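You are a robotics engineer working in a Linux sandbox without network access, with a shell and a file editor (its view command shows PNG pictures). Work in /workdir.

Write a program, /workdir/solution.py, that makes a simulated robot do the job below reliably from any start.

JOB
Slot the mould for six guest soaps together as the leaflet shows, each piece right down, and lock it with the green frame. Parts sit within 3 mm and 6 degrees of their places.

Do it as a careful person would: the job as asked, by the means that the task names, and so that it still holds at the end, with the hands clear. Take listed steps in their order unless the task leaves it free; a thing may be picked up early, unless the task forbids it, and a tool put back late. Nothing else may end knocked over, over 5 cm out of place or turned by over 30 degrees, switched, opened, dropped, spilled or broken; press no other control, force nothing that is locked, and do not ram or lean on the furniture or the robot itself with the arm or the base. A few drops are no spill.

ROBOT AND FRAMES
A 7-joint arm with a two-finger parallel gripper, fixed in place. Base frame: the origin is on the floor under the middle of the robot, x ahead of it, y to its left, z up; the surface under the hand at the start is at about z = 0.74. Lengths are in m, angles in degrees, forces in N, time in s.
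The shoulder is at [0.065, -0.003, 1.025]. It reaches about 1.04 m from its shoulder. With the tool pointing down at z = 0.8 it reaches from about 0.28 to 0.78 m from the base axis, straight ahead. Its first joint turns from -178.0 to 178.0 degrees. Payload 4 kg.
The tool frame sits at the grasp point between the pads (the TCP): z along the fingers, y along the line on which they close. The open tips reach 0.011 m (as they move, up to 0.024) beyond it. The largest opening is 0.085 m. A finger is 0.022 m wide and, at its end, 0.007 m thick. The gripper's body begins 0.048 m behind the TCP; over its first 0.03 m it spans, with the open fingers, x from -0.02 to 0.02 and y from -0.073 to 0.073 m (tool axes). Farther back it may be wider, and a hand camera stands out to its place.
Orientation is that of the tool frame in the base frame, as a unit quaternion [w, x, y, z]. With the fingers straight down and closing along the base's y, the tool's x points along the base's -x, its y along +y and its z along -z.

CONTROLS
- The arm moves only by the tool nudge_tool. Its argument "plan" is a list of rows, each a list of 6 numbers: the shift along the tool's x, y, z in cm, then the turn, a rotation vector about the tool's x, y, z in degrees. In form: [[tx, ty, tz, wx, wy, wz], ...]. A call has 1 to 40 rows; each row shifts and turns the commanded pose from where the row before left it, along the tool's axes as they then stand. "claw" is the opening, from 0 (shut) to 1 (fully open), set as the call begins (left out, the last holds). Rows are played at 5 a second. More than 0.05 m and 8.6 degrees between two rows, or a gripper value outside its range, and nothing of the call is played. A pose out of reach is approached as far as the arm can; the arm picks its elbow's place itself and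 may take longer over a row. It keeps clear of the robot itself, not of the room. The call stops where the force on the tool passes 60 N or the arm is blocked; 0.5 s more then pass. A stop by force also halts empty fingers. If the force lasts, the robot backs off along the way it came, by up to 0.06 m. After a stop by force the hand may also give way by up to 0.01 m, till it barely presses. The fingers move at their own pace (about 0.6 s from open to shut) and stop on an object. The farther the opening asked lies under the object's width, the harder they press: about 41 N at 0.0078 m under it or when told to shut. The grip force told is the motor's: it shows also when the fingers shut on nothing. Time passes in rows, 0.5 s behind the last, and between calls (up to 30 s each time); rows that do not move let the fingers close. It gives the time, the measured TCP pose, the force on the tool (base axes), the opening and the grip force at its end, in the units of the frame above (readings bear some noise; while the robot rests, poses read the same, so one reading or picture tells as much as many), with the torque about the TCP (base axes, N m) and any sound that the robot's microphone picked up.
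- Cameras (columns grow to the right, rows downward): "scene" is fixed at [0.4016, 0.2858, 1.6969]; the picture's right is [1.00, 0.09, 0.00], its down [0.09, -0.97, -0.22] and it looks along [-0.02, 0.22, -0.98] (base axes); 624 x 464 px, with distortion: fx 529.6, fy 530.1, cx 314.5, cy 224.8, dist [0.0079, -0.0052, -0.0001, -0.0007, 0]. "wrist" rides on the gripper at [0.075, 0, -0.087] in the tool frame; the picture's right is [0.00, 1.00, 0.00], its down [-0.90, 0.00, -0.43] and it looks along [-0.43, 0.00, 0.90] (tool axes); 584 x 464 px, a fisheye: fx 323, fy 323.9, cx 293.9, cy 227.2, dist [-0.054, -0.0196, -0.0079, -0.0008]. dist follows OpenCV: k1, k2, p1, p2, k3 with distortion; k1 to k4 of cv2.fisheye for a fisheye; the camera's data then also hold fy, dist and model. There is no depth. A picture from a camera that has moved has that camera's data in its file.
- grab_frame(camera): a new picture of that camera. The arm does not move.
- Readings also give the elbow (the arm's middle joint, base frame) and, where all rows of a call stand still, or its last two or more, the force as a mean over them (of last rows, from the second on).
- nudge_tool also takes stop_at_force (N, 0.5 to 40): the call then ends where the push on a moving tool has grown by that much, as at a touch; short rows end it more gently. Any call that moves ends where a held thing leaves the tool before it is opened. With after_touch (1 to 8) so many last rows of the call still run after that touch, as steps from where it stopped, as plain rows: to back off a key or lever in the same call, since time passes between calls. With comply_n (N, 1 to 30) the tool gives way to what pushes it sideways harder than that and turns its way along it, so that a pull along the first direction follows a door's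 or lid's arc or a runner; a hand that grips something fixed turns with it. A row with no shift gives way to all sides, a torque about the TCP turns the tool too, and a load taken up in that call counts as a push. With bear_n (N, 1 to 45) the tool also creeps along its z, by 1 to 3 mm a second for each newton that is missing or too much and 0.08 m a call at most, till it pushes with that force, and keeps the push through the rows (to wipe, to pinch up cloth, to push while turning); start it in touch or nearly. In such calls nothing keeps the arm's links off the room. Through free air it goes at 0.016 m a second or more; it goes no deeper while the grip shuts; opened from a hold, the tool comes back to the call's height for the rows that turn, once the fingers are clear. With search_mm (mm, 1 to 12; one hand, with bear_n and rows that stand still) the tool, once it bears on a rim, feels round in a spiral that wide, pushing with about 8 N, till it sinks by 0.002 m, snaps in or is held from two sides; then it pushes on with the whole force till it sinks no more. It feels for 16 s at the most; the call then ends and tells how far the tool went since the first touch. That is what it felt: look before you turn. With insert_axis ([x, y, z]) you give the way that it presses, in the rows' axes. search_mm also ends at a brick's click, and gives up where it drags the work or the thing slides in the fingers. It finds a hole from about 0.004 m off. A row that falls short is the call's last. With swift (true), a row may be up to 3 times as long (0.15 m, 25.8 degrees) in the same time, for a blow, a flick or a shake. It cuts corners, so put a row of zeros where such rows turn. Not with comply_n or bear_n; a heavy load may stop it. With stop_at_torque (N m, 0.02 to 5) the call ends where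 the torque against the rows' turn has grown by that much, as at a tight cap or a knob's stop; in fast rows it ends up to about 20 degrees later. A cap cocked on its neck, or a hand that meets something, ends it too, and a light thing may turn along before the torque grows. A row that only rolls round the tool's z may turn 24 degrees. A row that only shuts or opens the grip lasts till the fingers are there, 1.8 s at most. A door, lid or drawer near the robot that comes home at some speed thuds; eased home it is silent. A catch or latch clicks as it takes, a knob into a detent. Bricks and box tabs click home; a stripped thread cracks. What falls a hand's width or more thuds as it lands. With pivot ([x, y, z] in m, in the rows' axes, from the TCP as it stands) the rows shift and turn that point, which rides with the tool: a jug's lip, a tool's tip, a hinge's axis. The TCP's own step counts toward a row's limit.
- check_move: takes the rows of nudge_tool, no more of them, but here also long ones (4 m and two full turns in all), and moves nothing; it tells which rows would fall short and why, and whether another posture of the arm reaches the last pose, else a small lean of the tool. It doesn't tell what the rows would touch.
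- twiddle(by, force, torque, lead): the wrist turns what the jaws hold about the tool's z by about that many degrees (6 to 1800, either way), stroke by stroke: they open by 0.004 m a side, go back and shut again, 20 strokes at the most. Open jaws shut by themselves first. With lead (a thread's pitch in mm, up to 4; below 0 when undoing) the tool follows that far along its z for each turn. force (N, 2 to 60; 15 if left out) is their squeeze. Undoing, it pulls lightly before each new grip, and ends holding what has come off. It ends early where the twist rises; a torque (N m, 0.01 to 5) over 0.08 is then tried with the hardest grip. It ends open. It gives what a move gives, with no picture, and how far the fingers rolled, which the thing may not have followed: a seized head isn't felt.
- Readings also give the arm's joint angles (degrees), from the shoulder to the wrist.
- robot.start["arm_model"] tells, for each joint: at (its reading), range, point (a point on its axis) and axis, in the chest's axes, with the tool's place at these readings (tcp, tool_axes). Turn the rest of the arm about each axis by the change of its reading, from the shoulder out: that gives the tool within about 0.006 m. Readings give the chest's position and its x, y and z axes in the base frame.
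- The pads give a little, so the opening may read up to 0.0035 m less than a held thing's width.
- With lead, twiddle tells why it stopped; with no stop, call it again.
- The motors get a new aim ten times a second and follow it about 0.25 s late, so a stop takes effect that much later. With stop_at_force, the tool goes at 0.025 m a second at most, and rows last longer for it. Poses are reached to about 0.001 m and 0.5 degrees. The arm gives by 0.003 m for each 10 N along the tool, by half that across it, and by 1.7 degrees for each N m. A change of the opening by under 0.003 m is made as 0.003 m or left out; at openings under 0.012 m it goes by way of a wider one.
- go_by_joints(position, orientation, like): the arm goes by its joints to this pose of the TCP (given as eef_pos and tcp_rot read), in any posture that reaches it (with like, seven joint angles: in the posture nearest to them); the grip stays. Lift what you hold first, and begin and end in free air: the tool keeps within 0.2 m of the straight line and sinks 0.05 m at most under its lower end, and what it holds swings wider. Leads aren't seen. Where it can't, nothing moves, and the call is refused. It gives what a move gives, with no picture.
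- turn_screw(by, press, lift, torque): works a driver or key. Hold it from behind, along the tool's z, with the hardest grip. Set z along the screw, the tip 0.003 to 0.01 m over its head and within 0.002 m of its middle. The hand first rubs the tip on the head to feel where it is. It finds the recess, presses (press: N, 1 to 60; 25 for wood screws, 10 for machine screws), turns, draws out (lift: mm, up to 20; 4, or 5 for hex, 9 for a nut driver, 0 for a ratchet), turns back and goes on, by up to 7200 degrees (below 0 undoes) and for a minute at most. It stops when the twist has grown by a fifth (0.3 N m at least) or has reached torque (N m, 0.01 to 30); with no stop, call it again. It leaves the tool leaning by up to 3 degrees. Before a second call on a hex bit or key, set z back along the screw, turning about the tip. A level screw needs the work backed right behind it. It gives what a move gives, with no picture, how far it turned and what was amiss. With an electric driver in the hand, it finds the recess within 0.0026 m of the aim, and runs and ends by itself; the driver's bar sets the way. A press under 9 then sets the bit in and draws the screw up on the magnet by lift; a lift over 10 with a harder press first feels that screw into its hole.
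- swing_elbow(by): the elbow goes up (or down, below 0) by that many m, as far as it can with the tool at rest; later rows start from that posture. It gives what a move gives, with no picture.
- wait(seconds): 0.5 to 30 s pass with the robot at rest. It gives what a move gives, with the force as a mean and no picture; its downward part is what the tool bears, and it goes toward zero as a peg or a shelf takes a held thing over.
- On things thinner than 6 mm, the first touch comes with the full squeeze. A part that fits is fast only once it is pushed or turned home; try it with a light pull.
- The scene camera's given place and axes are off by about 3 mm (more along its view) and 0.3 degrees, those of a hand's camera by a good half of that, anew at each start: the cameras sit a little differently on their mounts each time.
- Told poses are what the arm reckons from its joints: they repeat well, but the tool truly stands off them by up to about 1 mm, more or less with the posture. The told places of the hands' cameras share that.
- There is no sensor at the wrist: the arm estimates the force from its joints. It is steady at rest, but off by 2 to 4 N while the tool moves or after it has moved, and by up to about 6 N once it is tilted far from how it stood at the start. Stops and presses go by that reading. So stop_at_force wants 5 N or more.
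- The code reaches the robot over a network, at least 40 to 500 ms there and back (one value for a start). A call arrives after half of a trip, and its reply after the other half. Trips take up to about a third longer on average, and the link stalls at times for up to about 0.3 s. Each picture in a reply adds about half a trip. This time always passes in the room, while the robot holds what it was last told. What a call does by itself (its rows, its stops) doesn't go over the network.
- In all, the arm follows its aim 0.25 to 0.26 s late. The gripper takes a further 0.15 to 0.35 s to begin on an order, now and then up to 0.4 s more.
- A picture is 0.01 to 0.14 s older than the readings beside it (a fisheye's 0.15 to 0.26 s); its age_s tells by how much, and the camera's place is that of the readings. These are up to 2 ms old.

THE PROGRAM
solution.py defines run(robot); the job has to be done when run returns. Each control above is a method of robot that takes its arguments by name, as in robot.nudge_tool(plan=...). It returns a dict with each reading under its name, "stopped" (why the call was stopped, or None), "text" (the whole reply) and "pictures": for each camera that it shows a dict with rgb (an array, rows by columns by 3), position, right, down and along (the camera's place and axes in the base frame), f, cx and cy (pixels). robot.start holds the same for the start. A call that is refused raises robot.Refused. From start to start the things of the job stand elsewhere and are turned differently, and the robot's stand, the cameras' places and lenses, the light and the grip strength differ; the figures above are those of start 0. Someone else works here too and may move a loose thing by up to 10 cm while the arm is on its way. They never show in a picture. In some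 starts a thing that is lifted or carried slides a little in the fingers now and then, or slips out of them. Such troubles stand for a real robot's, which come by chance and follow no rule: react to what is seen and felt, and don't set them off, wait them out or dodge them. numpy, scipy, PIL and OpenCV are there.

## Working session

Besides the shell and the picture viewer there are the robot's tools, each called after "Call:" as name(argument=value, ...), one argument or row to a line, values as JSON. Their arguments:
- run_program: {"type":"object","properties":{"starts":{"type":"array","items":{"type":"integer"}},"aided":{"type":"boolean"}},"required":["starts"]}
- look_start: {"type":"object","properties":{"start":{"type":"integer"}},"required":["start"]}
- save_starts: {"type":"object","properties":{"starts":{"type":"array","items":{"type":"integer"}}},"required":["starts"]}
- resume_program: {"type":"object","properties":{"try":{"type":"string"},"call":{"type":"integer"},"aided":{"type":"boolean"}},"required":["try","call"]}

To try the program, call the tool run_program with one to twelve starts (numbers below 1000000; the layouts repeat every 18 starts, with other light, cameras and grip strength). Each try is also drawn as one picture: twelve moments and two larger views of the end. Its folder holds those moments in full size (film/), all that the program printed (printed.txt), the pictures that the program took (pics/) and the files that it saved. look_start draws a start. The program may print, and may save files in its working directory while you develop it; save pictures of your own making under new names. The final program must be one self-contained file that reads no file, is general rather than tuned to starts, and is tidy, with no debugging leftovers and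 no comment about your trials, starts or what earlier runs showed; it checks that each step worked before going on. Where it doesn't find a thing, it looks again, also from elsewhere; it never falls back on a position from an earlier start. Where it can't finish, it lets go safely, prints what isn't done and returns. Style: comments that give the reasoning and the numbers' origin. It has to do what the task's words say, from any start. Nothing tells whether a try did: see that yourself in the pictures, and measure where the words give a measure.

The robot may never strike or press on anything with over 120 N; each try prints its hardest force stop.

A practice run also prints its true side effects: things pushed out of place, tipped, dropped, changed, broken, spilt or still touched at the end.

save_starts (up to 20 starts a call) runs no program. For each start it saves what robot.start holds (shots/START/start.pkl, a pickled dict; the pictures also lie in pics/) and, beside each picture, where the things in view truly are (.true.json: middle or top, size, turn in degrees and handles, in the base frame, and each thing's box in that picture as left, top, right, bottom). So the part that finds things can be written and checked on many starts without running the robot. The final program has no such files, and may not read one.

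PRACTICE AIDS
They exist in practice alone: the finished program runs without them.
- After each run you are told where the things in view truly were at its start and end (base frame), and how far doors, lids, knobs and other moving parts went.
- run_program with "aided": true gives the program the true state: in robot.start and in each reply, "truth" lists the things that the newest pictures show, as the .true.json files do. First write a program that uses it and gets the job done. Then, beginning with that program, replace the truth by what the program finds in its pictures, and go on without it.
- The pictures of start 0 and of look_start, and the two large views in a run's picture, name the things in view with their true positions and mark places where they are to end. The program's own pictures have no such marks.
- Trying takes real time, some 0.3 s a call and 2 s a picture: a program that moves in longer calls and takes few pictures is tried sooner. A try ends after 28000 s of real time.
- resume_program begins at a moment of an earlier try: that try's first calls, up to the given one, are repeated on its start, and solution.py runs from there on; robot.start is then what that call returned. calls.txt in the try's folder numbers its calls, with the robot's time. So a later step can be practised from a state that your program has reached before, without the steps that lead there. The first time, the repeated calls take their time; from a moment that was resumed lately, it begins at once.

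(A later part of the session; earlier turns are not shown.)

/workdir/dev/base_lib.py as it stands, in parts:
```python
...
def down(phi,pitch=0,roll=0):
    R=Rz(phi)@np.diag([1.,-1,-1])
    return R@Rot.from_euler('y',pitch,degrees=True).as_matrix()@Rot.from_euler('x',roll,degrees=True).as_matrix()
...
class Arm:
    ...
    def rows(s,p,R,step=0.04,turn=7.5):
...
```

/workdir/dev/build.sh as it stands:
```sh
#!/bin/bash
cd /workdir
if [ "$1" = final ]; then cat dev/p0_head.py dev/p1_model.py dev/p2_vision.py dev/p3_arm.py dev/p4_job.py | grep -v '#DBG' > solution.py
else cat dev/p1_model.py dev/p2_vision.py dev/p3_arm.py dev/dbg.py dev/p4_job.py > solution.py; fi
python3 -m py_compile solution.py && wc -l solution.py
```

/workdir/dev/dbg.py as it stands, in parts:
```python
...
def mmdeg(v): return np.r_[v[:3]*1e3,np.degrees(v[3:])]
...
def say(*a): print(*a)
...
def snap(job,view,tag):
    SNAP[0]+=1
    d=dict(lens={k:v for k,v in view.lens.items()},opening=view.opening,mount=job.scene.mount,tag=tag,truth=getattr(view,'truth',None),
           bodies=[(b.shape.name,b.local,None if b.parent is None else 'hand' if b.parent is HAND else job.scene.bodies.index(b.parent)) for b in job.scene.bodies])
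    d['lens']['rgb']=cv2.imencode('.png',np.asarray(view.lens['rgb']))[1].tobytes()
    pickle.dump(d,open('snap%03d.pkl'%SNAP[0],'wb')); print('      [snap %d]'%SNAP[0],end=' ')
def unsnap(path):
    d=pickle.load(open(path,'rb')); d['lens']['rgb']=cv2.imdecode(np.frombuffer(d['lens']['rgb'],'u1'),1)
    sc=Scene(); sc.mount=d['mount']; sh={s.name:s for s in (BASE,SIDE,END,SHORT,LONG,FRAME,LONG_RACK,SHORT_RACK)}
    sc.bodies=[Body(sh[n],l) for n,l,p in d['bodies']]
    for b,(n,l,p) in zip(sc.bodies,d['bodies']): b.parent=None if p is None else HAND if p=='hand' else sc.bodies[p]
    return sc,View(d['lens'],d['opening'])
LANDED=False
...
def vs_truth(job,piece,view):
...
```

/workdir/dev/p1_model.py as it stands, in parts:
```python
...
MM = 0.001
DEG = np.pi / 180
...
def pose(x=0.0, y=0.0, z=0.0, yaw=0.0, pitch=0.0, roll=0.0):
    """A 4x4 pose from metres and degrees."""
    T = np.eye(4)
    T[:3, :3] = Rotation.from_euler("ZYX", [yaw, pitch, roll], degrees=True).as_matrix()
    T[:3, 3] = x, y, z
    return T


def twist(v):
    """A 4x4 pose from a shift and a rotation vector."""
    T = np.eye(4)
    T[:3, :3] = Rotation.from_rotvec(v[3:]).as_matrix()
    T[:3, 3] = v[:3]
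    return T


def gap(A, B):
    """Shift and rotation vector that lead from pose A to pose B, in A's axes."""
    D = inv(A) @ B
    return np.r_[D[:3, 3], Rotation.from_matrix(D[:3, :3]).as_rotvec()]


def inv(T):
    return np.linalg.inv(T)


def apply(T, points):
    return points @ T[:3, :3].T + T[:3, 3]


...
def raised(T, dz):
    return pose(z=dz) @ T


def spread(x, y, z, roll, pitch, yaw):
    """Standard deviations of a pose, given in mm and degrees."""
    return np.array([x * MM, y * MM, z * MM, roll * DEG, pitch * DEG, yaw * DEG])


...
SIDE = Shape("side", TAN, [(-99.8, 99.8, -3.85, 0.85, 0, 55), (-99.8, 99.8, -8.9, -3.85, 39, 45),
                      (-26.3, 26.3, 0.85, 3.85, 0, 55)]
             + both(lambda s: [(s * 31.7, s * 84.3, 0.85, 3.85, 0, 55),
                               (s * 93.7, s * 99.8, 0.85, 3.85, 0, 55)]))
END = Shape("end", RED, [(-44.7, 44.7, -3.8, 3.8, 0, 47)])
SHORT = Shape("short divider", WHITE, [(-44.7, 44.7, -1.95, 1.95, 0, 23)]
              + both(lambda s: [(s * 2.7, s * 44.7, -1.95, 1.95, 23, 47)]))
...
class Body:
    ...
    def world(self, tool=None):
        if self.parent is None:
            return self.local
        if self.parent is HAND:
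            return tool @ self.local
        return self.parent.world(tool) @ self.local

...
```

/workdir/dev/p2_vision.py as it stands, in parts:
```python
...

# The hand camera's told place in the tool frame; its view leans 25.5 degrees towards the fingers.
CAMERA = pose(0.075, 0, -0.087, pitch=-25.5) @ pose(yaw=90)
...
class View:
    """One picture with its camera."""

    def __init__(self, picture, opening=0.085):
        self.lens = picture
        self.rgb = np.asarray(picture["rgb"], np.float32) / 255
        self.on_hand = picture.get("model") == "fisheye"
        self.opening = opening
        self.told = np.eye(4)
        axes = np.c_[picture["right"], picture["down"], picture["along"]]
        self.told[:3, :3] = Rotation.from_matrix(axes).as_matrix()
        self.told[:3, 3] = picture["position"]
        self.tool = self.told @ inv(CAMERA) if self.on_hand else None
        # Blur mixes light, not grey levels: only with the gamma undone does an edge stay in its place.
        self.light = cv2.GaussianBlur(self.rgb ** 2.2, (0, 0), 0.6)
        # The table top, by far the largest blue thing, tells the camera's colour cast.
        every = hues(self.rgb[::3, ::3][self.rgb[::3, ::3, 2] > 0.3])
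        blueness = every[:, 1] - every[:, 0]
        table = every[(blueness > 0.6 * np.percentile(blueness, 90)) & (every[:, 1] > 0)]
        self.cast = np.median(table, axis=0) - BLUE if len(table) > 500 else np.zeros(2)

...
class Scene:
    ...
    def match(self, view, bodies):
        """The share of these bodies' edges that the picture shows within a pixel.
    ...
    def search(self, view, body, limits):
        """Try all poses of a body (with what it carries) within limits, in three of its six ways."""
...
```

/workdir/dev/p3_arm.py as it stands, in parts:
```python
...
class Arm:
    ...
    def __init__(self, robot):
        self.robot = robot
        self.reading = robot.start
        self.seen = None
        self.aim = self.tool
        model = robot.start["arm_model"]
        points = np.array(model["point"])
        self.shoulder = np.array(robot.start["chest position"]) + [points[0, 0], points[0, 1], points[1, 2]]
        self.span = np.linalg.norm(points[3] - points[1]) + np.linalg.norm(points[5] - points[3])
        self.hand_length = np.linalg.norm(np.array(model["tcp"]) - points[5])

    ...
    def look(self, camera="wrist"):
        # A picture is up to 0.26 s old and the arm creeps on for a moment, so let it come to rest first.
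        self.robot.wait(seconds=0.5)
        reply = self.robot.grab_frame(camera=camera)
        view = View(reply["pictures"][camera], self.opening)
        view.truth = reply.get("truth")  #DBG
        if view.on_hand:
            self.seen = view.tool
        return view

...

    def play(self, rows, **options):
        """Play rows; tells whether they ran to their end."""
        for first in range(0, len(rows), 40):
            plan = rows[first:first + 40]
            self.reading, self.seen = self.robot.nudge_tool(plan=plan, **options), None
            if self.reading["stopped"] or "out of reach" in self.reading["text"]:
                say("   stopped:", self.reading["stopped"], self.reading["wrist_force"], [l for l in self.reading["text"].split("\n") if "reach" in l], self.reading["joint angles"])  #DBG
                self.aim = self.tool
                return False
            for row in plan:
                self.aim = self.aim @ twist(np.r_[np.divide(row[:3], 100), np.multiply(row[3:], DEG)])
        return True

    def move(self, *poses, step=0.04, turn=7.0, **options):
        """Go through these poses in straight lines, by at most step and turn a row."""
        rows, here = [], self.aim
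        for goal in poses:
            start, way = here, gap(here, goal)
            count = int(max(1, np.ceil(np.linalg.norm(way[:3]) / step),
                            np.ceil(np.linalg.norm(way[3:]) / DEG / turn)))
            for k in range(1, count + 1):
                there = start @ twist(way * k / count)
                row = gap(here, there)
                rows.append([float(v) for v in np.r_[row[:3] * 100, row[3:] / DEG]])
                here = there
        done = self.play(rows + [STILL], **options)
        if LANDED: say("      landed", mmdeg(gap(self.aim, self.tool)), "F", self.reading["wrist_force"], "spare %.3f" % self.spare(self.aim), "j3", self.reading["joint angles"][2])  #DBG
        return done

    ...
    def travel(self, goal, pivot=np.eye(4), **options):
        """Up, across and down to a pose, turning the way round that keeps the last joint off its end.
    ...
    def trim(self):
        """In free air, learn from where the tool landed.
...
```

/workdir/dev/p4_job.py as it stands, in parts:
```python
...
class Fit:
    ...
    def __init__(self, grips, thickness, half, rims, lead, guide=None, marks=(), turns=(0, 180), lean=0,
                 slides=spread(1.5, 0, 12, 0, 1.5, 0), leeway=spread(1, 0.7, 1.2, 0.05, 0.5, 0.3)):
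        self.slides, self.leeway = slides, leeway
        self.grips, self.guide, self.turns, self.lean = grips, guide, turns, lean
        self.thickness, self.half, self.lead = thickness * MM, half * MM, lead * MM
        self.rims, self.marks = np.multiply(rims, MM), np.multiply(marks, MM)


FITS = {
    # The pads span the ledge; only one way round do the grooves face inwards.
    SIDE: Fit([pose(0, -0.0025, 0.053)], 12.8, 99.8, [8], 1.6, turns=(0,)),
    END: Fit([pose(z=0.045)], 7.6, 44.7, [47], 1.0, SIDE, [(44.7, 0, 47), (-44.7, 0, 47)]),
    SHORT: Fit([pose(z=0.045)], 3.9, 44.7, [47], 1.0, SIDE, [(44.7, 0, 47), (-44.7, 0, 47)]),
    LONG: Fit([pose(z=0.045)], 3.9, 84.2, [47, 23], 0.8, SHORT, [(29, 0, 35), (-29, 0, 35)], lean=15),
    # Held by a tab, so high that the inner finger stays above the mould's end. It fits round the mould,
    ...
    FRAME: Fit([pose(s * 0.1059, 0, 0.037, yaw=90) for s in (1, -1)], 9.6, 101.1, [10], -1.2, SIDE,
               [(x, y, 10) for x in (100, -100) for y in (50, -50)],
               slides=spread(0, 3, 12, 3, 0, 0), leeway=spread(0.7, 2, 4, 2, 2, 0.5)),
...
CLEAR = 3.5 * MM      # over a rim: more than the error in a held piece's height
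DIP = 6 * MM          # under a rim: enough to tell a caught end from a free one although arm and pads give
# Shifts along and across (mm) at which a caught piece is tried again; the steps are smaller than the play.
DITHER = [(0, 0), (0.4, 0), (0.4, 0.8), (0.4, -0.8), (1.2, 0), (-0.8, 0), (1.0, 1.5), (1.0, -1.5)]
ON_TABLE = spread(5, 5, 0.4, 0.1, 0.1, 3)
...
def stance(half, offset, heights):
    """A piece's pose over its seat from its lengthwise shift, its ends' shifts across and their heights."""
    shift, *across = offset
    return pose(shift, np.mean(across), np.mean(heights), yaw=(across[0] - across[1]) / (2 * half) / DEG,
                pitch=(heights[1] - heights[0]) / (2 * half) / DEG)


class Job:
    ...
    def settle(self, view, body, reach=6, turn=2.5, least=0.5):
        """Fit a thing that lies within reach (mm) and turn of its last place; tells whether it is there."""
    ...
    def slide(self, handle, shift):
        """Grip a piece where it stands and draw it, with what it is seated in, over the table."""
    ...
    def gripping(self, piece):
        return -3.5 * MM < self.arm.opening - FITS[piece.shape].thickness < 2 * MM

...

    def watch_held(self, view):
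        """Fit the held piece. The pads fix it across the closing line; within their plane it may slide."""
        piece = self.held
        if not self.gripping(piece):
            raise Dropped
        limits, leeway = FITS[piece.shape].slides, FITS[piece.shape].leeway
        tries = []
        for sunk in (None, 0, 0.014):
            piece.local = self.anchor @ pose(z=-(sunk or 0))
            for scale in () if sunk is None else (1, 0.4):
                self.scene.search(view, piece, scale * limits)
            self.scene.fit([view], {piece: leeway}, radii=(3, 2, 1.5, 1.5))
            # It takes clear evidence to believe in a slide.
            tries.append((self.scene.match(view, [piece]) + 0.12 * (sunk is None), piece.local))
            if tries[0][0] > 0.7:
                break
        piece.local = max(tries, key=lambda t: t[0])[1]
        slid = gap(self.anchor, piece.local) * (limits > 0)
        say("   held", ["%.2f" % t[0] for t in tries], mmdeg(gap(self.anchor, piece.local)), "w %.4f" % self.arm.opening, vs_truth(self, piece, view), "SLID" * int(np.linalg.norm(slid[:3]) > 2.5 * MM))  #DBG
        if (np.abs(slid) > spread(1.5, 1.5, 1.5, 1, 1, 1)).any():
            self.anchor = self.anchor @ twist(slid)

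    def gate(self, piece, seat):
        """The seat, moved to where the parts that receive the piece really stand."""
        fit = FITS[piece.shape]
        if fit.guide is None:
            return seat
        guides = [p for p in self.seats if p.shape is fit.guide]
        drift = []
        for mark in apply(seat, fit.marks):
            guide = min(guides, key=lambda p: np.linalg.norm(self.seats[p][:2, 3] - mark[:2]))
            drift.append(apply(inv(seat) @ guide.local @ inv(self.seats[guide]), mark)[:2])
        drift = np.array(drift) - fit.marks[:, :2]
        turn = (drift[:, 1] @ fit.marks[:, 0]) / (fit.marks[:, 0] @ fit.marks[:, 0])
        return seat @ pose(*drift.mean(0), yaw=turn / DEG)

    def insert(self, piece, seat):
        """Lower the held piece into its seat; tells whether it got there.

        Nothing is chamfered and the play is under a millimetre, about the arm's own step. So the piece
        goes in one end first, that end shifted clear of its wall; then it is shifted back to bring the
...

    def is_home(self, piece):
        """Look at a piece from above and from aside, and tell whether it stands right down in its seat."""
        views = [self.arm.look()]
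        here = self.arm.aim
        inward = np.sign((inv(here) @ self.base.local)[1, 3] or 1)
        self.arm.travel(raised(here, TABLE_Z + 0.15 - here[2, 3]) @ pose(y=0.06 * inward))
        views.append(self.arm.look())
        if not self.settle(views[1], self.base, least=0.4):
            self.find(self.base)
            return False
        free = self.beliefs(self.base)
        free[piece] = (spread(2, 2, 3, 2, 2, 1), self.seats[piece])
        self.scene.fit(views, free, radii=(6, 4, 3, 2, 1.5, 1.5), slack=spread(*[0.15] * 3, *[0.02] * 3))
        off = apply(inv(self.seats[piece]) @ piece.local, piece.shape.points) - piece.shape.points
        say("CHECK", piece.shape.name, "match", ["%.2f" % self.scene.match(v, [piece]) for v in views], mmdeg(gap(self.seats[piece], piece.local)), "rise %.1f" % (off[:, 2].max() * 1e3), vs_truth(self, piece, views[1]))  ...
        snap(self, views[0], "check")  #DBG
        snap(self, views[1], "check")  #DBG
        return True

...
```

```bash
cd /workdir; python3 - <<'EOF'
p='dev/p2_vision.py'; s=open(p).read()
s=s.replace('''    def __init__(self, picture, opening=0.085):''','''    def __init__(self, picture, opening=0.085, seat=CAMERA):''')
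s=s.replace('self.told @ inv(CAMERA) if self.on_hand','self.told @ inv(seat) if self.on_hand')
s=s.replace("# The hand camera's told place in the tool frame;","# The hand camera's nominal seat in the tool frame;")
open(p,'w').write(s)

p='dev/p3_arm.py'; s=open(p).read()
s=s.replace('''        self.aim = self.tool
        model =''','''        self.aim = self.tool
        # The hand camera's told seat differs from the nominal one by a millimetre or so.
        self.camera_seat = inv(self.tool) @ View(robot.start["pictures"]["wrist"]).told
        model =''')
s=s.replace('''self.opening)
        view.truth''','''self.opening, self.camera_seat)
        if view.on_hand and np.abs(mmdeg(gap(self.tool, view.tool))[:3]).max() > 0.35: say("   TOOLDIFF", mmdeg(gap(self.tool, view.tool)))  #DBG
        view.truth''')
a=s.index('    def play('); b=s.index('    def move(')
s=s[:a]+'''    def play(self, rows, **options):
        """Play rows; tells whether they ran to their end."""
        for first in range(0, len(rows), 40):
            plan = rows[first:first + 40]
            self.reading, self.seen = self.robot.nudge_tool(plan=plan, **options), None
            path = [self.aim]
            for row in plan:
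                start, way = path[-1], np.r_[np.divide(row[:3], 100), np.multiply(row[3:], DEG)]
                path += [start @ twist(way * share) for share in (0.25, 0.5, 0.75, 1)]
            self.aim = path[-1]
            if self.reading["stopped"] or "out of reach" in self.reading["text"]:
                say("   stopped:", (self.reading["stopped"] or "")[:70], self.reading["wrist_force"], [l for l in self.reading["text"].split("\\n") if "reach" in l], self.reading["joint angles"])  #DBG
                # After a touch the commanded pose stays on the rows' line, as far along as the tool got.
                misses = [np.linalg.norm(gap(T, self.tool) * [1, 1, 1, 0.1, 0.1, 0.1]) for T in path]
                self.aim = path[np.argmin(misses)] if min(misses) < 3 * MM else self.tool
                return False
        return True

'''+s[b:]
open(p,'w').write(s)

p='dev/dbg.py'; s=open(p).read()
s=s.replace("opening=view.opening,mount","opening=view.opening,seat=job.arm.camera_seat,mount")
s=s.replace("View(d['lens'],d['opening'])","View(d['lens'],d['opening'],d.get('seat',CAMERA))")
open(p,'w').write(s)

p='dev/p4_job.py'; s=open(p).read()
s=s.replace('''slides=spread(1.5, 0, 12, 0, 1.5, 0), leeway=spread(1, 0.7, 1.2, 0.05, 0.5, 0.3)):''','''slides=spread(2, 0, 12, 0, 1, 0), leeway=spread(1, 0.7, 1.2, 0.05, 0.3, 0.3)):''')
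s=s.replace("[8], 1.6, turns=(0,)),","[8], 1.5, turns=(0,), slides=spread(3, 0, 12, 0, 3, 0)),")
s=s.replace("[47], 1.0, SIDE","[47], 0.45, SIDE").replace("[47, 23], 0.8, SHORT","[47, 23], 1.2, SHORT")
s=s.replace("DIP = 6 * MM ","DIP = 5 * MM ")
s=s.replace("DITHER = [(0, 0), (0.4, 0), (0.4, 0.8), (0.4, -0.8), (1.2, 0), (-0.8, 0), (1.0, 1.5), (1.0, -1.5)]",
            "DITHER = [(0, 0), (0.3, 0.4), (0.5, -0.7), (0.5, 1.1), (1.0, 0), (-0.7, 0), (0.8, -1.4)]")
a=s.index('    def watch_held('); b=s.index('    def is_home(')
s=s[:a]+'''    def watch_held(self, view):
        """Fit the held piece. The pads fix it across the closing line; within their plane it may slide."""
        piece = self.held
        if not self.gripping(piece):
            raise Dropped
        limits, leeway = FITS[piece.shape].slides, FITS[piece.shape].leeway
        tries = []
        # Near its last place first; then wherever the 24 mm long pads could still hold it.
        for sunk, scales in ((0, [limits * [1, 1, 0.25, 1, 1, 1]]), (0.01, [limits, limits * 0.4])):
            piece.local = self.anchor @ pose(z=-sunk)
            for scale in scales:
                self.scene.search(view, piece, scale)
            self.scene.fit([view], {piece: (leeway + limits * 0.1, self.anchor) if not sunk else leeway}, radii=(3, 2, 1.5, 1.5))
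            tries.append((self.scene.match(view, [piece]), piece.local))
        near, far = tries
        piece.local = far[1] if far[0] > near[0] + 0.1 else near[1]
        slid = gap(self.anchor, piece.local) * (limits > 0)
        say("   held", ["%.2f" % t[0] for t in tries], mmdeg(gap(self.anchor, piece.local)), "w %.4f" % self.arm.opening, vs_truth(self, piece, view), "SLID" * int(np.linalg.norm(slid[:3]) > 2.5 * MM))  #DBG
        if (np.abs(slid) > spread(1.5, 1.5, 1.5, 1, 1, 1)).any():
            self.anchor = self.anchor @ twist(slid)

    def drift(self, piece, seat):
        """How far the parts that receive the piece stand off their places: x and y at its two ends."""
        fit = FITS[piece.shape]
        if fit.guide is None:
            return np.zeros((2, 2))
        guides = [p for p in self.seats if p.shape is fit.guide]
        drifts = []
        for mark in apply(seat, fit.marks):
            guide = min(guides, key=lambda p: np.linalg.norm(self.seats[p][:2, 3] - mark[:2]))
            drifts.append(apply(inv(seat) @ guide.local @ inv(self.seats[guide]), mark)[:2])
        drifts = np.reshape(drifts - fit.marks[:, :2], (2, -1, 2)).mean(1)
        drifts[:, 1] += (drifts[:, 1] - drifts[:, 1].mean()) * (fit.half / fit.marks[0, 0] - 1)
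        return drifts

    def insert(self, piece, seat):
        """Lower the held piece into its seat; tells whether it got there.

        Nothing is chamfered and the play is under a millimetre, about the arm's own step. So the piece
        goes in one end first, that end shifted clear of its wall; then it is shifted back to bring the
        other end clear, and levelled. Each of these steps is a light touch that a picture checks. If the
        piece was caught on a rim, it is lifted out and tried again a little to one side.
        """
        fit = FITS[piece.shape]
        # The end that the camera sees best goes first.
        lead_end = pose(yaw=0 if (inv(self.anchor) @ CAMERA)[0, 3] > 0 else 180)
        seat = seat @ lead_end
        tips = np.array([[fit.half, 0, 0], [-fit.half, 0, 0]])

        def tool_at(heights, offset=(0, 0, 0), by=slice(None)):
            drift = self.drift(piece, seat)
            offset = np.r_[drift[by, 0].mean(), drift[:, 1]] + offset
            return self.base.local @ seat @ stance(fit.half, offset, heights) @ lead_end @ inv(piece.local)

        def ends_seen(least=0.2):
            view = self.arm.look()
            self.watch_held(view)
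            if not self.settle(view, self.base, reach=4, turn=1.5, least=least):
                raise Moved
            ends = apply(inv(self.base.local @ seat) @ piece.world(view.tool) @ lead_end, tips) - tips
            ends[:, :2] -= self.drift(piece, seat)
            say("      seen x", ends[:, 0] * 1e3, "y", ends[:, 1] * 1e3, "z", ends[:, 2] * 1e3, "F", self.arm.reading["wrist_force"], "drift", self.drift(piece, seat).T.ravel() * 1e3)  #DBG
            return ends

        rim = fit.rims[0]
        low, high = rim - DIP, rim + CLEAR
        # Each stage: the lengthwise shift, the ends that come down on a rim, their heights before and after.
        stages = [(-fit.lead, [0], (high, high + DIP + CLEAR), (low, high)), (fit.lead, [1], (low, high), (low, low))]
        stages += [(0, [0, 1], (r + CLEAR,) * 2, (r - DIP,) * 2) for r in fit.rims[1:]]
        self.arm.travel(tool_at((rim + 0.025,) * 2), pivot=piece.local)
        ends_seen(least=0.5)
        fails, sense = [0] * len(stages), [1] * len(stages)
        n, aside = 0, np.zeros(2)
        while n < len(stages):
            if fails[n] == len(DITHER):
                return False
            shift, entering, before, after = stages[n]
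            along, across = np.multiply(DITHER[fails[n]], MM)
            # The second end is tried round the line on which the first went in.
            aside = aside * (n == 1) + across * sense[n] * np.array([n != 1, 1])
            offset = np.r_[shift + along * (np.sign(shift) or 1), aside]
            self.arm.move(tool_at(before, offset, entering), step=0.004, stop_at_force=12)
            if n == 0:
                self.arm.trim()
                ends_seen()
            self.arm.move(tool_at(after, offset, entering), step=0.002, stop_at_force=8)
            say("PECK", piece.shape.name, n, fails, offset * 1e3)  #DBG
            ends = ends_seen()
            caught = (ends[:, 2] > np.add(after, 0.45 * DIP)).any()
            # A plate that stays short of its 3 mm deep groove is not caught, but would wedge further down.
            short = piece.shape in (END, SHORT) and (ends[:, 0] * [-1, 1])[entering].max() > 1.7 * MM
            if caught or short:
                say("   FAILED", "caught" * int(caught), "short" * int(short))  #DBG
                if fails[n] == 0:
                    sense[n] = -np.sign(ends[entering, 1].mean())
                fails[n] += 1
                self.arm.move(raised(self.arm.aim, DIP), step=0.004)
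                n -= n == 1
            else:
                n += 1
        self.arm.move(tool_at(after), tool_at((min(after[0], 4 * MM),) * 2), step=0.004, stop_at_force=12)
        self.arm.move(tool_at((-1.5 * MM,) * 2), step=0.002, stop_at_force=12)
        say("HOME", piece.shape.name)  #DBG
        return (ends_seen()[:, 2] < 1.8 * MM).all()

'''+s[b:]
s=s.replace("[(x, y, 10) for x in (100, -100) for y in (50, -50)]","[(x, y, 10) for x in (100, -100) for y in (50, -50)]")
s=s.replace('''"rise %.1f" % (off[:, 2].max() * 1e3),''','''"rise %.1f" % (off[:, 2].max() * 1e3), "lean", np.array([mmdeg(gap(self.seats[p], p.local))[3] for p in self.seats if p.shape is SIDE]),''')
open(p,'w').write(s)
EOF
dev/build.sh
```

```text
1171 solution.py
```

Call:
run_program(
  starts=[4,2,5,6],
  aided=true,
)

```text
start 4: the program ran to its end; ended at 756 s after 482 calls; force stops 0; side effects: soap end0 is still touched; picture: runs/016_start4/film.png
truly, at the start (base frame, m): mould base middle [0.467, 0.366, 0.748], turned -49.0 degrees; mould side middle [0.218, 0.475, 0.773], turned -135.0 degrees; mould side middle [0.249, 0.444, 0.773], turned -135.0 degrees; mould end middle [0.485, 0.122, 0.769], turned -45.0 degrees; mould end middle [0.571, 0.208, 0.769], turned -45.0 degrees; short divider middle [0.518, 0.089, 0.769], turned -45.0 degrees; short divider middle [0.604, 0.176, 0.769], turned -45.0 degrees; long divider middle [0.282, 0.411, 0.77], turned 45.0 degrees; clamping frame middle [0.337, 0.212, 0.757], turned 120.0 degrees; scrap tray middle [0.162, 0.629, 0.751], turned -45.0 degrees; new wick middle [0.014, 0.566, 0.756], turned -45.0 degrees
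truly, at the end (base frame, m): mould base middle [0.468, 0.367, 0.748], turned -50.0 degrees; mould side middle [0.427, 0.333, 0.775], turned -50.0 degrees; mould side middle [0.509, 0.402, 0.776], turned 130.0 degrees; mould end middle [0.409, 0.438, 0.788], turned -50.0 degrees; mould end middle [0.527, 0.3, 0.78], turned -50.0 degrees; short divider middle [0.518, 0.089, 0.769], turned -45.0 degrees; short divider middle [0.604, 0.176, 0.769], turned -45.0 degrees; long divider middle [0.282, 0.411, 0.77], turned 45.0 degrees; clamping frame middle [0.337, 0.212, 0.757], turned 120.0 degrees; leaflet middle [0.649, 0.493, 0.873], turned -38.0 degrees; scrap tray middle [0.162, 0.629, 0.751], turned -45.0 degrees; new wick middle [0.014, 0.566, 0.756], turned -45.0 degrees
 ]
   TOOLDIFF [ 1.37 -1.41 -0.04 -0.13  0.03 -0.01]
   held ['0.49', '0.47'] [ 0.32  1.22 -0.24 -0.    0.07 -0.08] w 0.0079 T:[ 1.3 -0.3  0.4] tilt 6 
   settle base match 0.54 moved [-0.04  0.4   0.14  0.05  0.02 -0.04]
      [snap 127]       seen x [1.04 1.43] y [1.   1.37] z [41.73 50.66] F [1.1, -0.4, 1.4] drift [0.09 0.16 1.39 1.58]
PECK end 1 [0, 1] [ 0.75  0.   -0.4 ]
   TOOLDIFF [ 1.55 -1.25  0.1  -0.15 -0.08 -0.06]
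   held ['0.38', '0.38'] [ 0.38  0.96 -0.34 -0.    0.08  0.45] w 0.0079 T:[ 1.1  0.2 -0.4] tilt 0 
   settle base match 0.64 moved [-0.23  0.09 -0.24 -0.03 -0.08  0.1 ]
      [snap 128]       seen x [3.1  2.78] y [2.01 0.74] z [42.16 42.07] F [0.8, -1.2, 1.9] drift [0.12 0.45 1.19 1.61]
   FAILED  short
   TOOLDIFF [ 1.84 -1.18 -0.38 -0.1   0.01 -0.07]
   held ['0.25', '0.38'] [ 0.03  1.12 -0.11 -0.    0.53  0.13] w 0.0079 T:[ 1.7 -0.8 -0.5] tilt 6 
   settle base match 0.54 moved [-0.16 -0.28 -0.08 -0.02 -0.04 -0.01]
      [snap 129]       seen x [2.06 2.8 ] y [0.68 1.87] z [51.3  59.06] F [0.0, 0.1, 0.9] drift [-0.02 -0.41  1.34  1.41]
PECK end 0 [0, 2] [-0.45  0.    0.  ]
   TOOLDIFF [ 1.5  -1.48 -0.24 -0.12 -0.02 -0.  ]
   held ['0.18', '0.19'] [-0.38  0.83  0.14 -0.   -0.07  0.37] w 0.0079 T:[ 2.  -0.  -0.8] tilt 6 
   settle base match 0.58 moved [ 0.17 -0.17  0.58  0.02  0.06 -0.05]
      [snap 130]       seen x [1.   2.32] y [1.69 0.79] z [41.2  50.69] F [-0.2, -0.6, 0.2] drift [-0.03 -0.85  1.26  1.45]
PECK end 1 [0, 2] [0.95 0.   0.7 ]
   TOOLDIFF [ 1.9  -1.55  0.41 -0.1   0.   -0.02]
   held ['0.49', '0.49'] [ 0.41  1.22 -0.35 -0.    0.09  0.14] w 0.0079 T:[ 0.8 -0.1  0.4] tilt 0 
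   settle base match 0.67 moved [ 0.26 -0.07 -0.16  0.04 -0.   -0.03]
      [snap 131]       seen x [0.53 0.5 ] y [0.71 1.79] z [42.1  42.05] F [-0.2, 0.0, 0.5] drift [-0.5  -0.46  1.31  1.48]
   stopped: stopped in row 12: the force on the tool changed by as much as was ask [-2.5, 0.0, 3.0] [] [61.0, 48.3, 17.8, 79.5, -16.1, 54.9, 0.4]
   stopped: stopped in row 7: the force on the tool changed by as much as was aske [-2.4, 0.0, 2.6] [] [60.9, 48.3, 17.6, 79.8, -16.0, 54.5, 0.3]
HOME end
   TOOLDIFF [ 1.92 -1.25 -0.01 -0.05 -0.12 -0.03]
   held ['0.64', '0.62'] [-0.12  1.2  -0.37 -0.01 -0.01  0.13] w 0.0079 T:[ 1.7 -0.3 -0.2] tilt 0 
   settle base match 0.53 moved [-0.09 -1.56  0.94  0.12 -0.08 -0.47]
      [snap 132]       seen x [-2.3 -2.6] y [1.85 1.85] z [7.64 7.57] F [-2.4, 0.0, 2.6] drift [0.12 0.41 1.62 1.34]
Not done: a end did not go in

start 2: the program ran to its end; ended at 357 s after 189 calls; force stops 0; side effects: soap end1 is still touched; picture: runs/016_start2/film.png
truly, at the start (base frame, m): mould base middle [0.395, 0.421, 0.748], turned -57.0 degrees; mould side middle [0.147, 0.546, 0.773], turned -135.0 degrees; mould side middle [0.178, 0.514, 0.773], turned -135.0 degrees; mould end middle [0.414, 0.192, 0.769], turned -45.0 degrees; mould end middle [0.501, 0.279, 0.769], turned -45.0 degrees; short divider middle [0.447, 0.16, 0.769], turned -45.0 degrees; short divider middle [0.533, 0.246, 0.769], turned -45.0 degrees; long divider middle [0.211, 0.482, 0.77], turned 45.0 degrees; clamping frame middle [0.265, 0.27, 0.757], turned -38.0 degrees
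truly, at the end (base frame, m): mould base middle [0.399, 0.419, 0.748], turned -58.0 degrees; mould side middle [0.355, 0.392, 0.775], turned -58.0 degrees; mould side middle [0.443, 0.447, 0.775], turned 122.0 degrees; mould end middle [0.414, 0.192, 0.769], turned -45.0 degrees; mould end middle [0.402, 0.424, 0.879], turned -39.0 degrees; short divider middle [0.447, 0.16, 0.769], turned -45.0 degrees; short divider middle [0.533, 0.246, 0.769], turned -45.0 degrees; long divider middle [0.211, 0.482, 0.77], turned 45.0 degrees; clamping frame middle [0.265, 0.27, 0.757], turned -38.0 degrees; leaflet middle [0.637, 0.516, 0.873], turned -49.0 degrees; scrap tray middle [0.092, 0.7, 0.751], turned -45.0 degrees
0.52 -0.64  0.08]
   FAILED caught 
   TOOLDIFF [ 1.53  1.06  0.05 -0.16 -0.03 -0.13]
   held ['0.80', '0.81'] [ 1.15 -0.34 -0.65  0.    0.03 -0.37] w 0.0080 T:[-0.6 -0.4  0.6] tilt 6 
   settle base match 0.83 moved [-0.41  0.18  0.21  0.07  0.02  0.24]
      [snap 40]       seen x [0.82 1.17] y [-0.13  0.1 ] z [49.74 58.81] F [0.6, -0.8, -2.0] drift [ 0.42  0.54 -0.47  0.24]
PECK end 0 [3, 2] [-0.95  1.1   1.1 ]
   TOOLDIFF [ 1.58  0.73 -0.61 -0.23 -0.06 -0.11]
   held ['0.73', '0.45'] [ 1.18 -0.37 -0.32  0.    0.22 -0.4 ] w 0.0080 T:[-1.  -0.6 -0.4] tilt 5 
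   settle base match 0.85 moved [ 0.23 -0.2   0.13 -0.04 -0.03 -0.05]
      [snap 41]       seen x [-0.4   0.14] y [0.35 0.39] z [42.91 51.38] F [0.2, 0.0, -0.1] drift [ 0.65  0.51 -0.55  0.32]
PECK end 1 [3, 2] [0.95 1.1  0.4 ]
   TOOLDIFF [ 1.24  0.88  0.08 -0.06 -0.11  0.03]
   held ['0.58', '0.55'] [ 1.4  -0.35 -0.47  0.01  0.27 -0.25] w 0.0080 T:[-0.5 -0.5  0.6] tilt 0 
   settle base match 0.85 moved [0.07 0.2  0.07 0.05 0.05 0.01]
      [snap 42]       seen x [-0.26  1.59] y [-0.11 -0.33] z [42.82 42.84] F [1.2, -0.3, -1.2] drift [ 2.21  0.36 -0.03  0.08]
HOME end
   TOOLDIFF [ 1.45  0.83 -0.01 -0.22 -0.17  0.01]
   held ['0.87', '0.86'] [ 0.68 -0.35 -0.04  0.    0.12 -0.36] w 0.0080 T:[-0.1 -0.7 -0. ] tilt 0 
   settle base match 0.49 moved [-0.23 -0.7   0.46 -0.12 -0.05  0.17]
      [snap 43]       seen x [0.82 1.35] y [0.2  0.18] z [1.72 2.37] F [-3.2, -2.6, 5.4] drift [ 0.47 -0.05 -0.41 -0.11]
   TOOLDIFF [ 1.35  0.69 -0.34 -0.18 -0.07 -0.04]
   held ['0.79', '0.79'] [ 0.82 -0.32 -0.02  0.    0.43 -0.26] w 0.0080 T:[-0.2 -0.6  0.3] tilt 0 
   settle base match 0.48 moved [ 0.03  0.23 -0.81 -0.02 -0.19 -0.11]
      [snap 44] MOVED
   sweep base 0.20 [0.41 0.4 ] -60
   TOOLDIFF [ 1.12  1.18 -0.65 -0.12 -0.14 -0.07]
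   settle base match 0.42 moved [-10.34   0.99  -0.66  -0.02  -0.12   2.35]
      [snap 45]    sweep base 0.18 [0.48 0.2 ] 42
   sweep base 0.47 [0.4  0.42] -60
   TOOLDIFF [ 1.32  1.21 -0.7  -0.2  -0.08  0.  ]
   settle base match 0.61 moved [ 2.07 -0.59 -0.28  0.11 -0.1   2.32]
      [snap 46]    held ['0.68', '0.66'] [ 0.8  -0.18 -0.03 -0.    0.81 -0.15] w 0.0080 T:[-0.2  0.3  0.3] tilt 0 
   settle base match 0.45 moved [ 0.01  2.31  0.07 -0.08  0.02  0.17]
      [snap 47] MOVED
   sweep base 0.48 [0.4  0.42] -60
   TOOLDIFF [ 1.35  0.82 -0.14 -0.2  -0.11 -0.08]
   settle base match 0.54 moved [ 3.18 -4.41 -0.13  0.07 -0.06  2.19]
      [snap 48] Not done: a end did not go in

start 5: the program ran to its end; ended at 530 s after 289 calls; force stops 0; side effects: soap end1 is still touched; picture: runs/016_start5/film.png
truly, at the start (base frame, m): mould base middle [0.482, 0.445, 0.748], turned 115.0 degrees; mould side middle [0.218, 0.546, 0.773], turned -135.0 degrees; mould side middle [0.249, 0.514, 0.773], turned -135.0 degrees; mould end middle [0.485, 0.192, 0.769], turned -45.0 degrees; mould end middle [0.571, 0.279, 0.769], turned -45.0 degrees; short divider middle [0.518, 0.16, 0.769], turned -45.0 degrees; short divider middle [0.604, 0.246, 0.769], turned -45.0 degrees; long divider middle [0.282, 0.482, 0.77], turned 45.0 degrees; clamping frame middle [0.323, 0.321, 0.757], turned -47.0 degrees; scrap tray middle [0.163, 0.7, 0.751], turned -45.0 degrees; new wick middle [0.014, 0.636, 0.756], turned -45.0 degrees
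truly, at the end (base frame, m): mould base middle [0.489, 0.445, 0.748], turned 116.0 degrees; mould side middle [0.442, 0.422, 0.775], turned -64.0 degrees; mould side middle [0.536, 0.467, 0.775], turned 116.0 degrees; mould end middle [0.485, 0.192, 0.769], turned -45.0 degrees; mould end middle [0.53, 0.365, 0.826], turned -65.0 degrees; short divider middle [0.518, 0.16, 0.769], turned -45.0 degrees; short divider middle [0.604, 0.246, 0.769], turned -45.0 degrees; long divider middle [0.282, 0.482, 0.77], turned 45.0 degrees; clamping frame middle [0.323, 0.321, 0.757], turned -47.0 degrees; leaflet middle [0.686, 0.603, 0.873], turned -45.0 degrees
 0.2 -1.1 -0.2] tilt 6 
   settle base match 0.72 moved [-0.19  0.24  0.05  0.06 -0.12  0.16]
      [snap 71]       seen x [1.13 6.48] y [0.75 0.37] z [42.27 50.84] F [0.4, -1.6, 0.2] drift [-1.39 -6.3  -1.22  0.8 ]
PECK end 1 [0, 5] [-0.25  0.    0.  ]
   TOOLDIFF [ 1.74  0.37 -0.02 -0.05 -0.12  0.  ]
   held ['0.70', '0.72'] [-0.09  0.09  0.32 -0.    0.18  0.13] w 0.0080 T:[ 0.4 -1.1 -0.6] tilt 1 
   settle base match 0.50 moved [ 0.41  0.32 -0.64 -0.12  0.06 -0.12]
      [snap 72]       seen x [-3.37  2.31] y [-1.07 -1.02] z [43.15 43.68] F [-0.9, -1.3, -0.9] drift [-0.87 -6.54 -1.13  0.61]
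   FAILED  short
   TOOLDIFF [ 1.64  0.03 -0.47 -0.02 -0.05  0.07]
   held ['0.84', '0.85'] [ 0.    0.01 -0.   -0.    0.13  0.03] w 0.0080 T:[ 0.3 -0.4  0.2] tilt 6 
   settle base match 0.61 moved [-0.29 -0.97  0.97  0.12 -0.    0.01]
      [snap 73]       seen x [0.1  6.43] y [0.07 0.05] z [49.41 58.04] F [-1.5, -1.9, -0.1] drift [-1.2  -7.1  -1.07  0.79]
PECK end 0 [0, 6] [-0.45  0.    0.  ]
   TOOLDIFF [ 1.76  0.3  -0.46 -0.03 -0.04  0.07]
   held ['0.71', '0.70'] [ 0.07  0.04 -0.12 -0.    0.02  0.05] w 0.0080 T:[ 0.  -0.4  0.4] tilt 6 
   settle base match 0.70 moved [ 0.07  0.48 -0.54 -0.03 -0.06  0.11]
      [snap 74]       seen x [1.3  6.58] y [-0.46 -0.27] z [42.8  51.62] F [-1.6, -1.0, 0.6] drift [-1.53 -6.35 -1.05  0.74]
PECK end 1 [0, 6] [ 1.25  0.   -1.4 ]
   TOOLDIFF [ 1.48  0.53 -0.26 -0.06 -0.09  0.07]
   held ['0.72', '0.76'] [-0.07  0.04  0.3  -0.   -0.08  0.1 ] w 0.0080 T:[ 0.6 -1.1  0.1] tilt 0 
   settle base match 0.59 moved [ 0.06  0.69 -0.49 -0.07  0.07 -0.18]
      [snap 75]       seen x [-2.01  3.59] y [-0.55 -2.2 ] z [42.64 42.89] F [0.1, -1.6, -0.8] drift [-0.77 -6.37 -1.15  0.69]
   FAILED  short
   TOOLDIFF [ 1.57  0.39 -0.65  0.03 -0.08 -0.  ]
   held ['0.81', '0.83'] [-0.02  0.04 -0.03 -0.    0.16  0.05] w 0.0080 T:[-0.2 -0.7  0.4] tilt 6 
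   settle base match 0.53 moved [-0.11 -0.72  0.71  0.09 -0.01  0.01]
      [snap 76]       seen x [0.06 6.52] y [-0.46 -0.22] z [49.86 58.04] F [0.8, -1.6, -2.3] drift [-0.99 -7.06 -0.88  0.69]
PECK end 0 [0, 7] [-0.45  0.    0.  ]
   TOOLDIFF [ 1.46  0.96 -0.63 -0.   -0.07 -0.02]
   held ['0.70', '0.67'] [ 0.3   0.02 -0.34 -0.    0.07  0.02] w 0.0080 T:[ 0.  -1.  -0.2] tilt 6 
   settle base match 0.65 moved [-0.45  0.17  0.05 -0.04 -0.09  0.16]
      [snap 77]       seen x [0.65 5.56] y [-0.44  0.12] z [42.38 50.73] F [1.3, -1.4, -1.4] drift [-1.43 -5.92 -0.82  0.7 ]
Not done: a end did not go in

start 6: the program ran to its end; ended at 690 s after 414 calls; force stops 0; side effects: soap end0 is still touched; picture: runs/016_start6/film.png
truly, at the start (base frame, m): mould base middle [0.563, 0.363, 0.748], turned -30.0 degrees; mould side middle [0.289, 0.475, 0.773], turned -135.0 degrees; mould side middle [0.32, 0.444, 0.773], turned -135.0 degrees; mould end middle [0.556, 0.122, 0.769], turned -45.0 degrees; mould end middle [0.642, 0.208, 0.769], turned -45.0 degrees; short divider middle [0.588, 0.089, 0.769], turned -45.0 degrees; short divider middle [0.675, 0.176, 0.769], turned -45.0 degrees; long divider middle [0.353, 0.411, 0.77], turned 45.0 degrees; clamping frame middle [0.428, 0.239, 0.757], turned -48.0 degrees
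truly, at the end (base frame, m): mould base middle [0.57, 0.362, 0.748], turned -30.0 degrees; mould side middle [0.546, 0.32, 0.775], turned -30.0 degrees; mould side middle [0.597, 0.407, 0.775], turned 150.0 degrees; mould end middle [0.498, 0.407, 0.826], turned -32.0 degrees; mould end middle [0.647, 0.317, 0.779], turned -31.0 degrees; short divider middle [0.588, 0.089, 0.769], turned -45.0 degrees; short divider middle [0.675, 0.176, 0.769], turned -45.0 degrees; long divider middle [0.353, 0.411, 0.77], turned 45.0 degrees; clamping frame middle [0.428, 0.239, 0.757], turned -48.0 degrees; leaflet middle [0.66, 0.598, 0.873], turned -39.0 degrees; scrap tray middle [0.233, 0.629, 0.751], turned -45.0 degrees
tilt 6 
   settle base match 0.68 moved [ 0.07 -0.31  0.18  0.03  0.01  0.04]
      [snap 107]       seen x [-0.77 -2.  ] y [-2.38 -2.27] z [41.48 49.57] F [0.6, -0.1, -0.4] drift [-0.93  0.76 -3.71  0.31]
PECK end 1 [0, 5] [-0.25  0.    0.  ]
   TOOLDIFF [ 0.79  1.63  0.9  -0.13  0.09 -0.11]
   held ['0.78', '0.79'] [-0.92 -0.72  1.13 -0.01 -0.21 -0.05] w 0.0081 T:[ 0.6 -0.3 -0.7] tilt 1 
   settle base match 0.62 moved [ 0.02  0.75 -0.21 -0.02  0.03 -0.27]
      [snap 108]       seen x [3.23 2.69] y [-2.41 -2.1 ] z [42.58 43.06] F [0.7, 0.0, -0.9] drift [-1.13 -0.52 -3.31  0.08]
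   FAILED  short
   TOOLDIFF [ 0.86  1.96  0.28 -0.17  0.18 -0.06]
   held ['0.81', '0.81'] [-0.27 -0.67  0.71 -0.   -0.01 -0.06] w 0.0081 T:[ 0.6 -1.2 -0.1] tilt 6 
   settle base match 0.62 moved [-0.06 -0.9   0.29 -0.01 -0.04  0.2 ]
      [snap 109]       seen x [-0.97 -1.9 ] y [-2.64 -2.21] z [49.8  57.98] F [-0.3, -0.5, -1.0] drift [-1.18  0.21 -3.44  0.12]
PECK end 0 [0, 6] [-0.45  0.    0.  ]
   TOOLDIFF [ 0.89  1.77  0.04 -0.2   0.23  0.01]
   held ['0.60', '0.57'] [-0.34 -0.7   0.73 -0.01 -0.09 -0.03] w 0.0081 T:[ 0.2 -0.9  0.2] tilt 6 
   settle base match 0.67 moved [ 0.3   0.18  0.08  0.06 -0.   -0.14]
      [snap 110]       seen x [ 0.38 -1.26] y [-2.38 -3.07] z [41.48 49.62] F [-0.1, 0.0, -0.7] drift [-1.59  0.47 -3.52  0.11]
PECK end 1 [0, 6] [ 1.25  0.   -1.4 ]
   TOOLDIFF [ 0.92  2.13  0.42 -0.22  0.09 -0.02]
   held ['0.80', '0.81'] [-1.01 -0.73  1.21 -0.   -0.22 -0.06] w 0.0081 T:[ 0.9 -0.5 -0.4] tilt 0 
   settle base match 0.56 moved [-0.39  0.6  -0.2  -0.05  0.05 -0.05]
      [snap 111]       seen x [4.2  2.89] y [-2.32 -3.44] z [42.45 42.2 ] F [0.5, 0.3, -0.5] drift [-1.23  0.1  -3.37 -0.09]
   FAILED  short
   TOOLDIFF [ 0.72  2.07 -0.61 -0.24  0.12 -0.04]
   held ['0.82', '0.78'] [-0.23 -0.67  0.65 -0.   -0.02 -0.  ] w 0.0081 T:[ 0.2 -1.4  0.3] tilt 5 
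   settle base match 0.62 moved [-0.15  0.04 -0.3  -0.05 -0.01  0.07]
      [snap 112]       seen x [-0.92 -1.69] y [-2.43 -2.45] z [50.13 57.83] F [0.2, -0.5, -0.9] drift [-0.8   0.36 -3.2  -0.09]
PECK end 0 [0, 7] [-0.45  0.    0.  ]
   TOOLDIFF [ 0.96  1.92 -0.04 -0.16  0.15 -0.07]
   held ['0.71', '0.73'] [-0.43 -0.69  0.76 -0.01 -0.11 -0.03] w 0.0081 T:[-0.1 -1.1  0. ] tilt 6 
   settle base match 0.66 moved [ 0.26 -0.11  0.32  0.08 -0.01  0.03]
      [snap 113]       seen x [-0.13 -1.03] y [-2.31 -2.79] z [41.8  50.17] F [-0.2, -0.2, -0.1] drift [-0.91  0.44 -3.61 -0.  ]
Not done: a end did not go in
```

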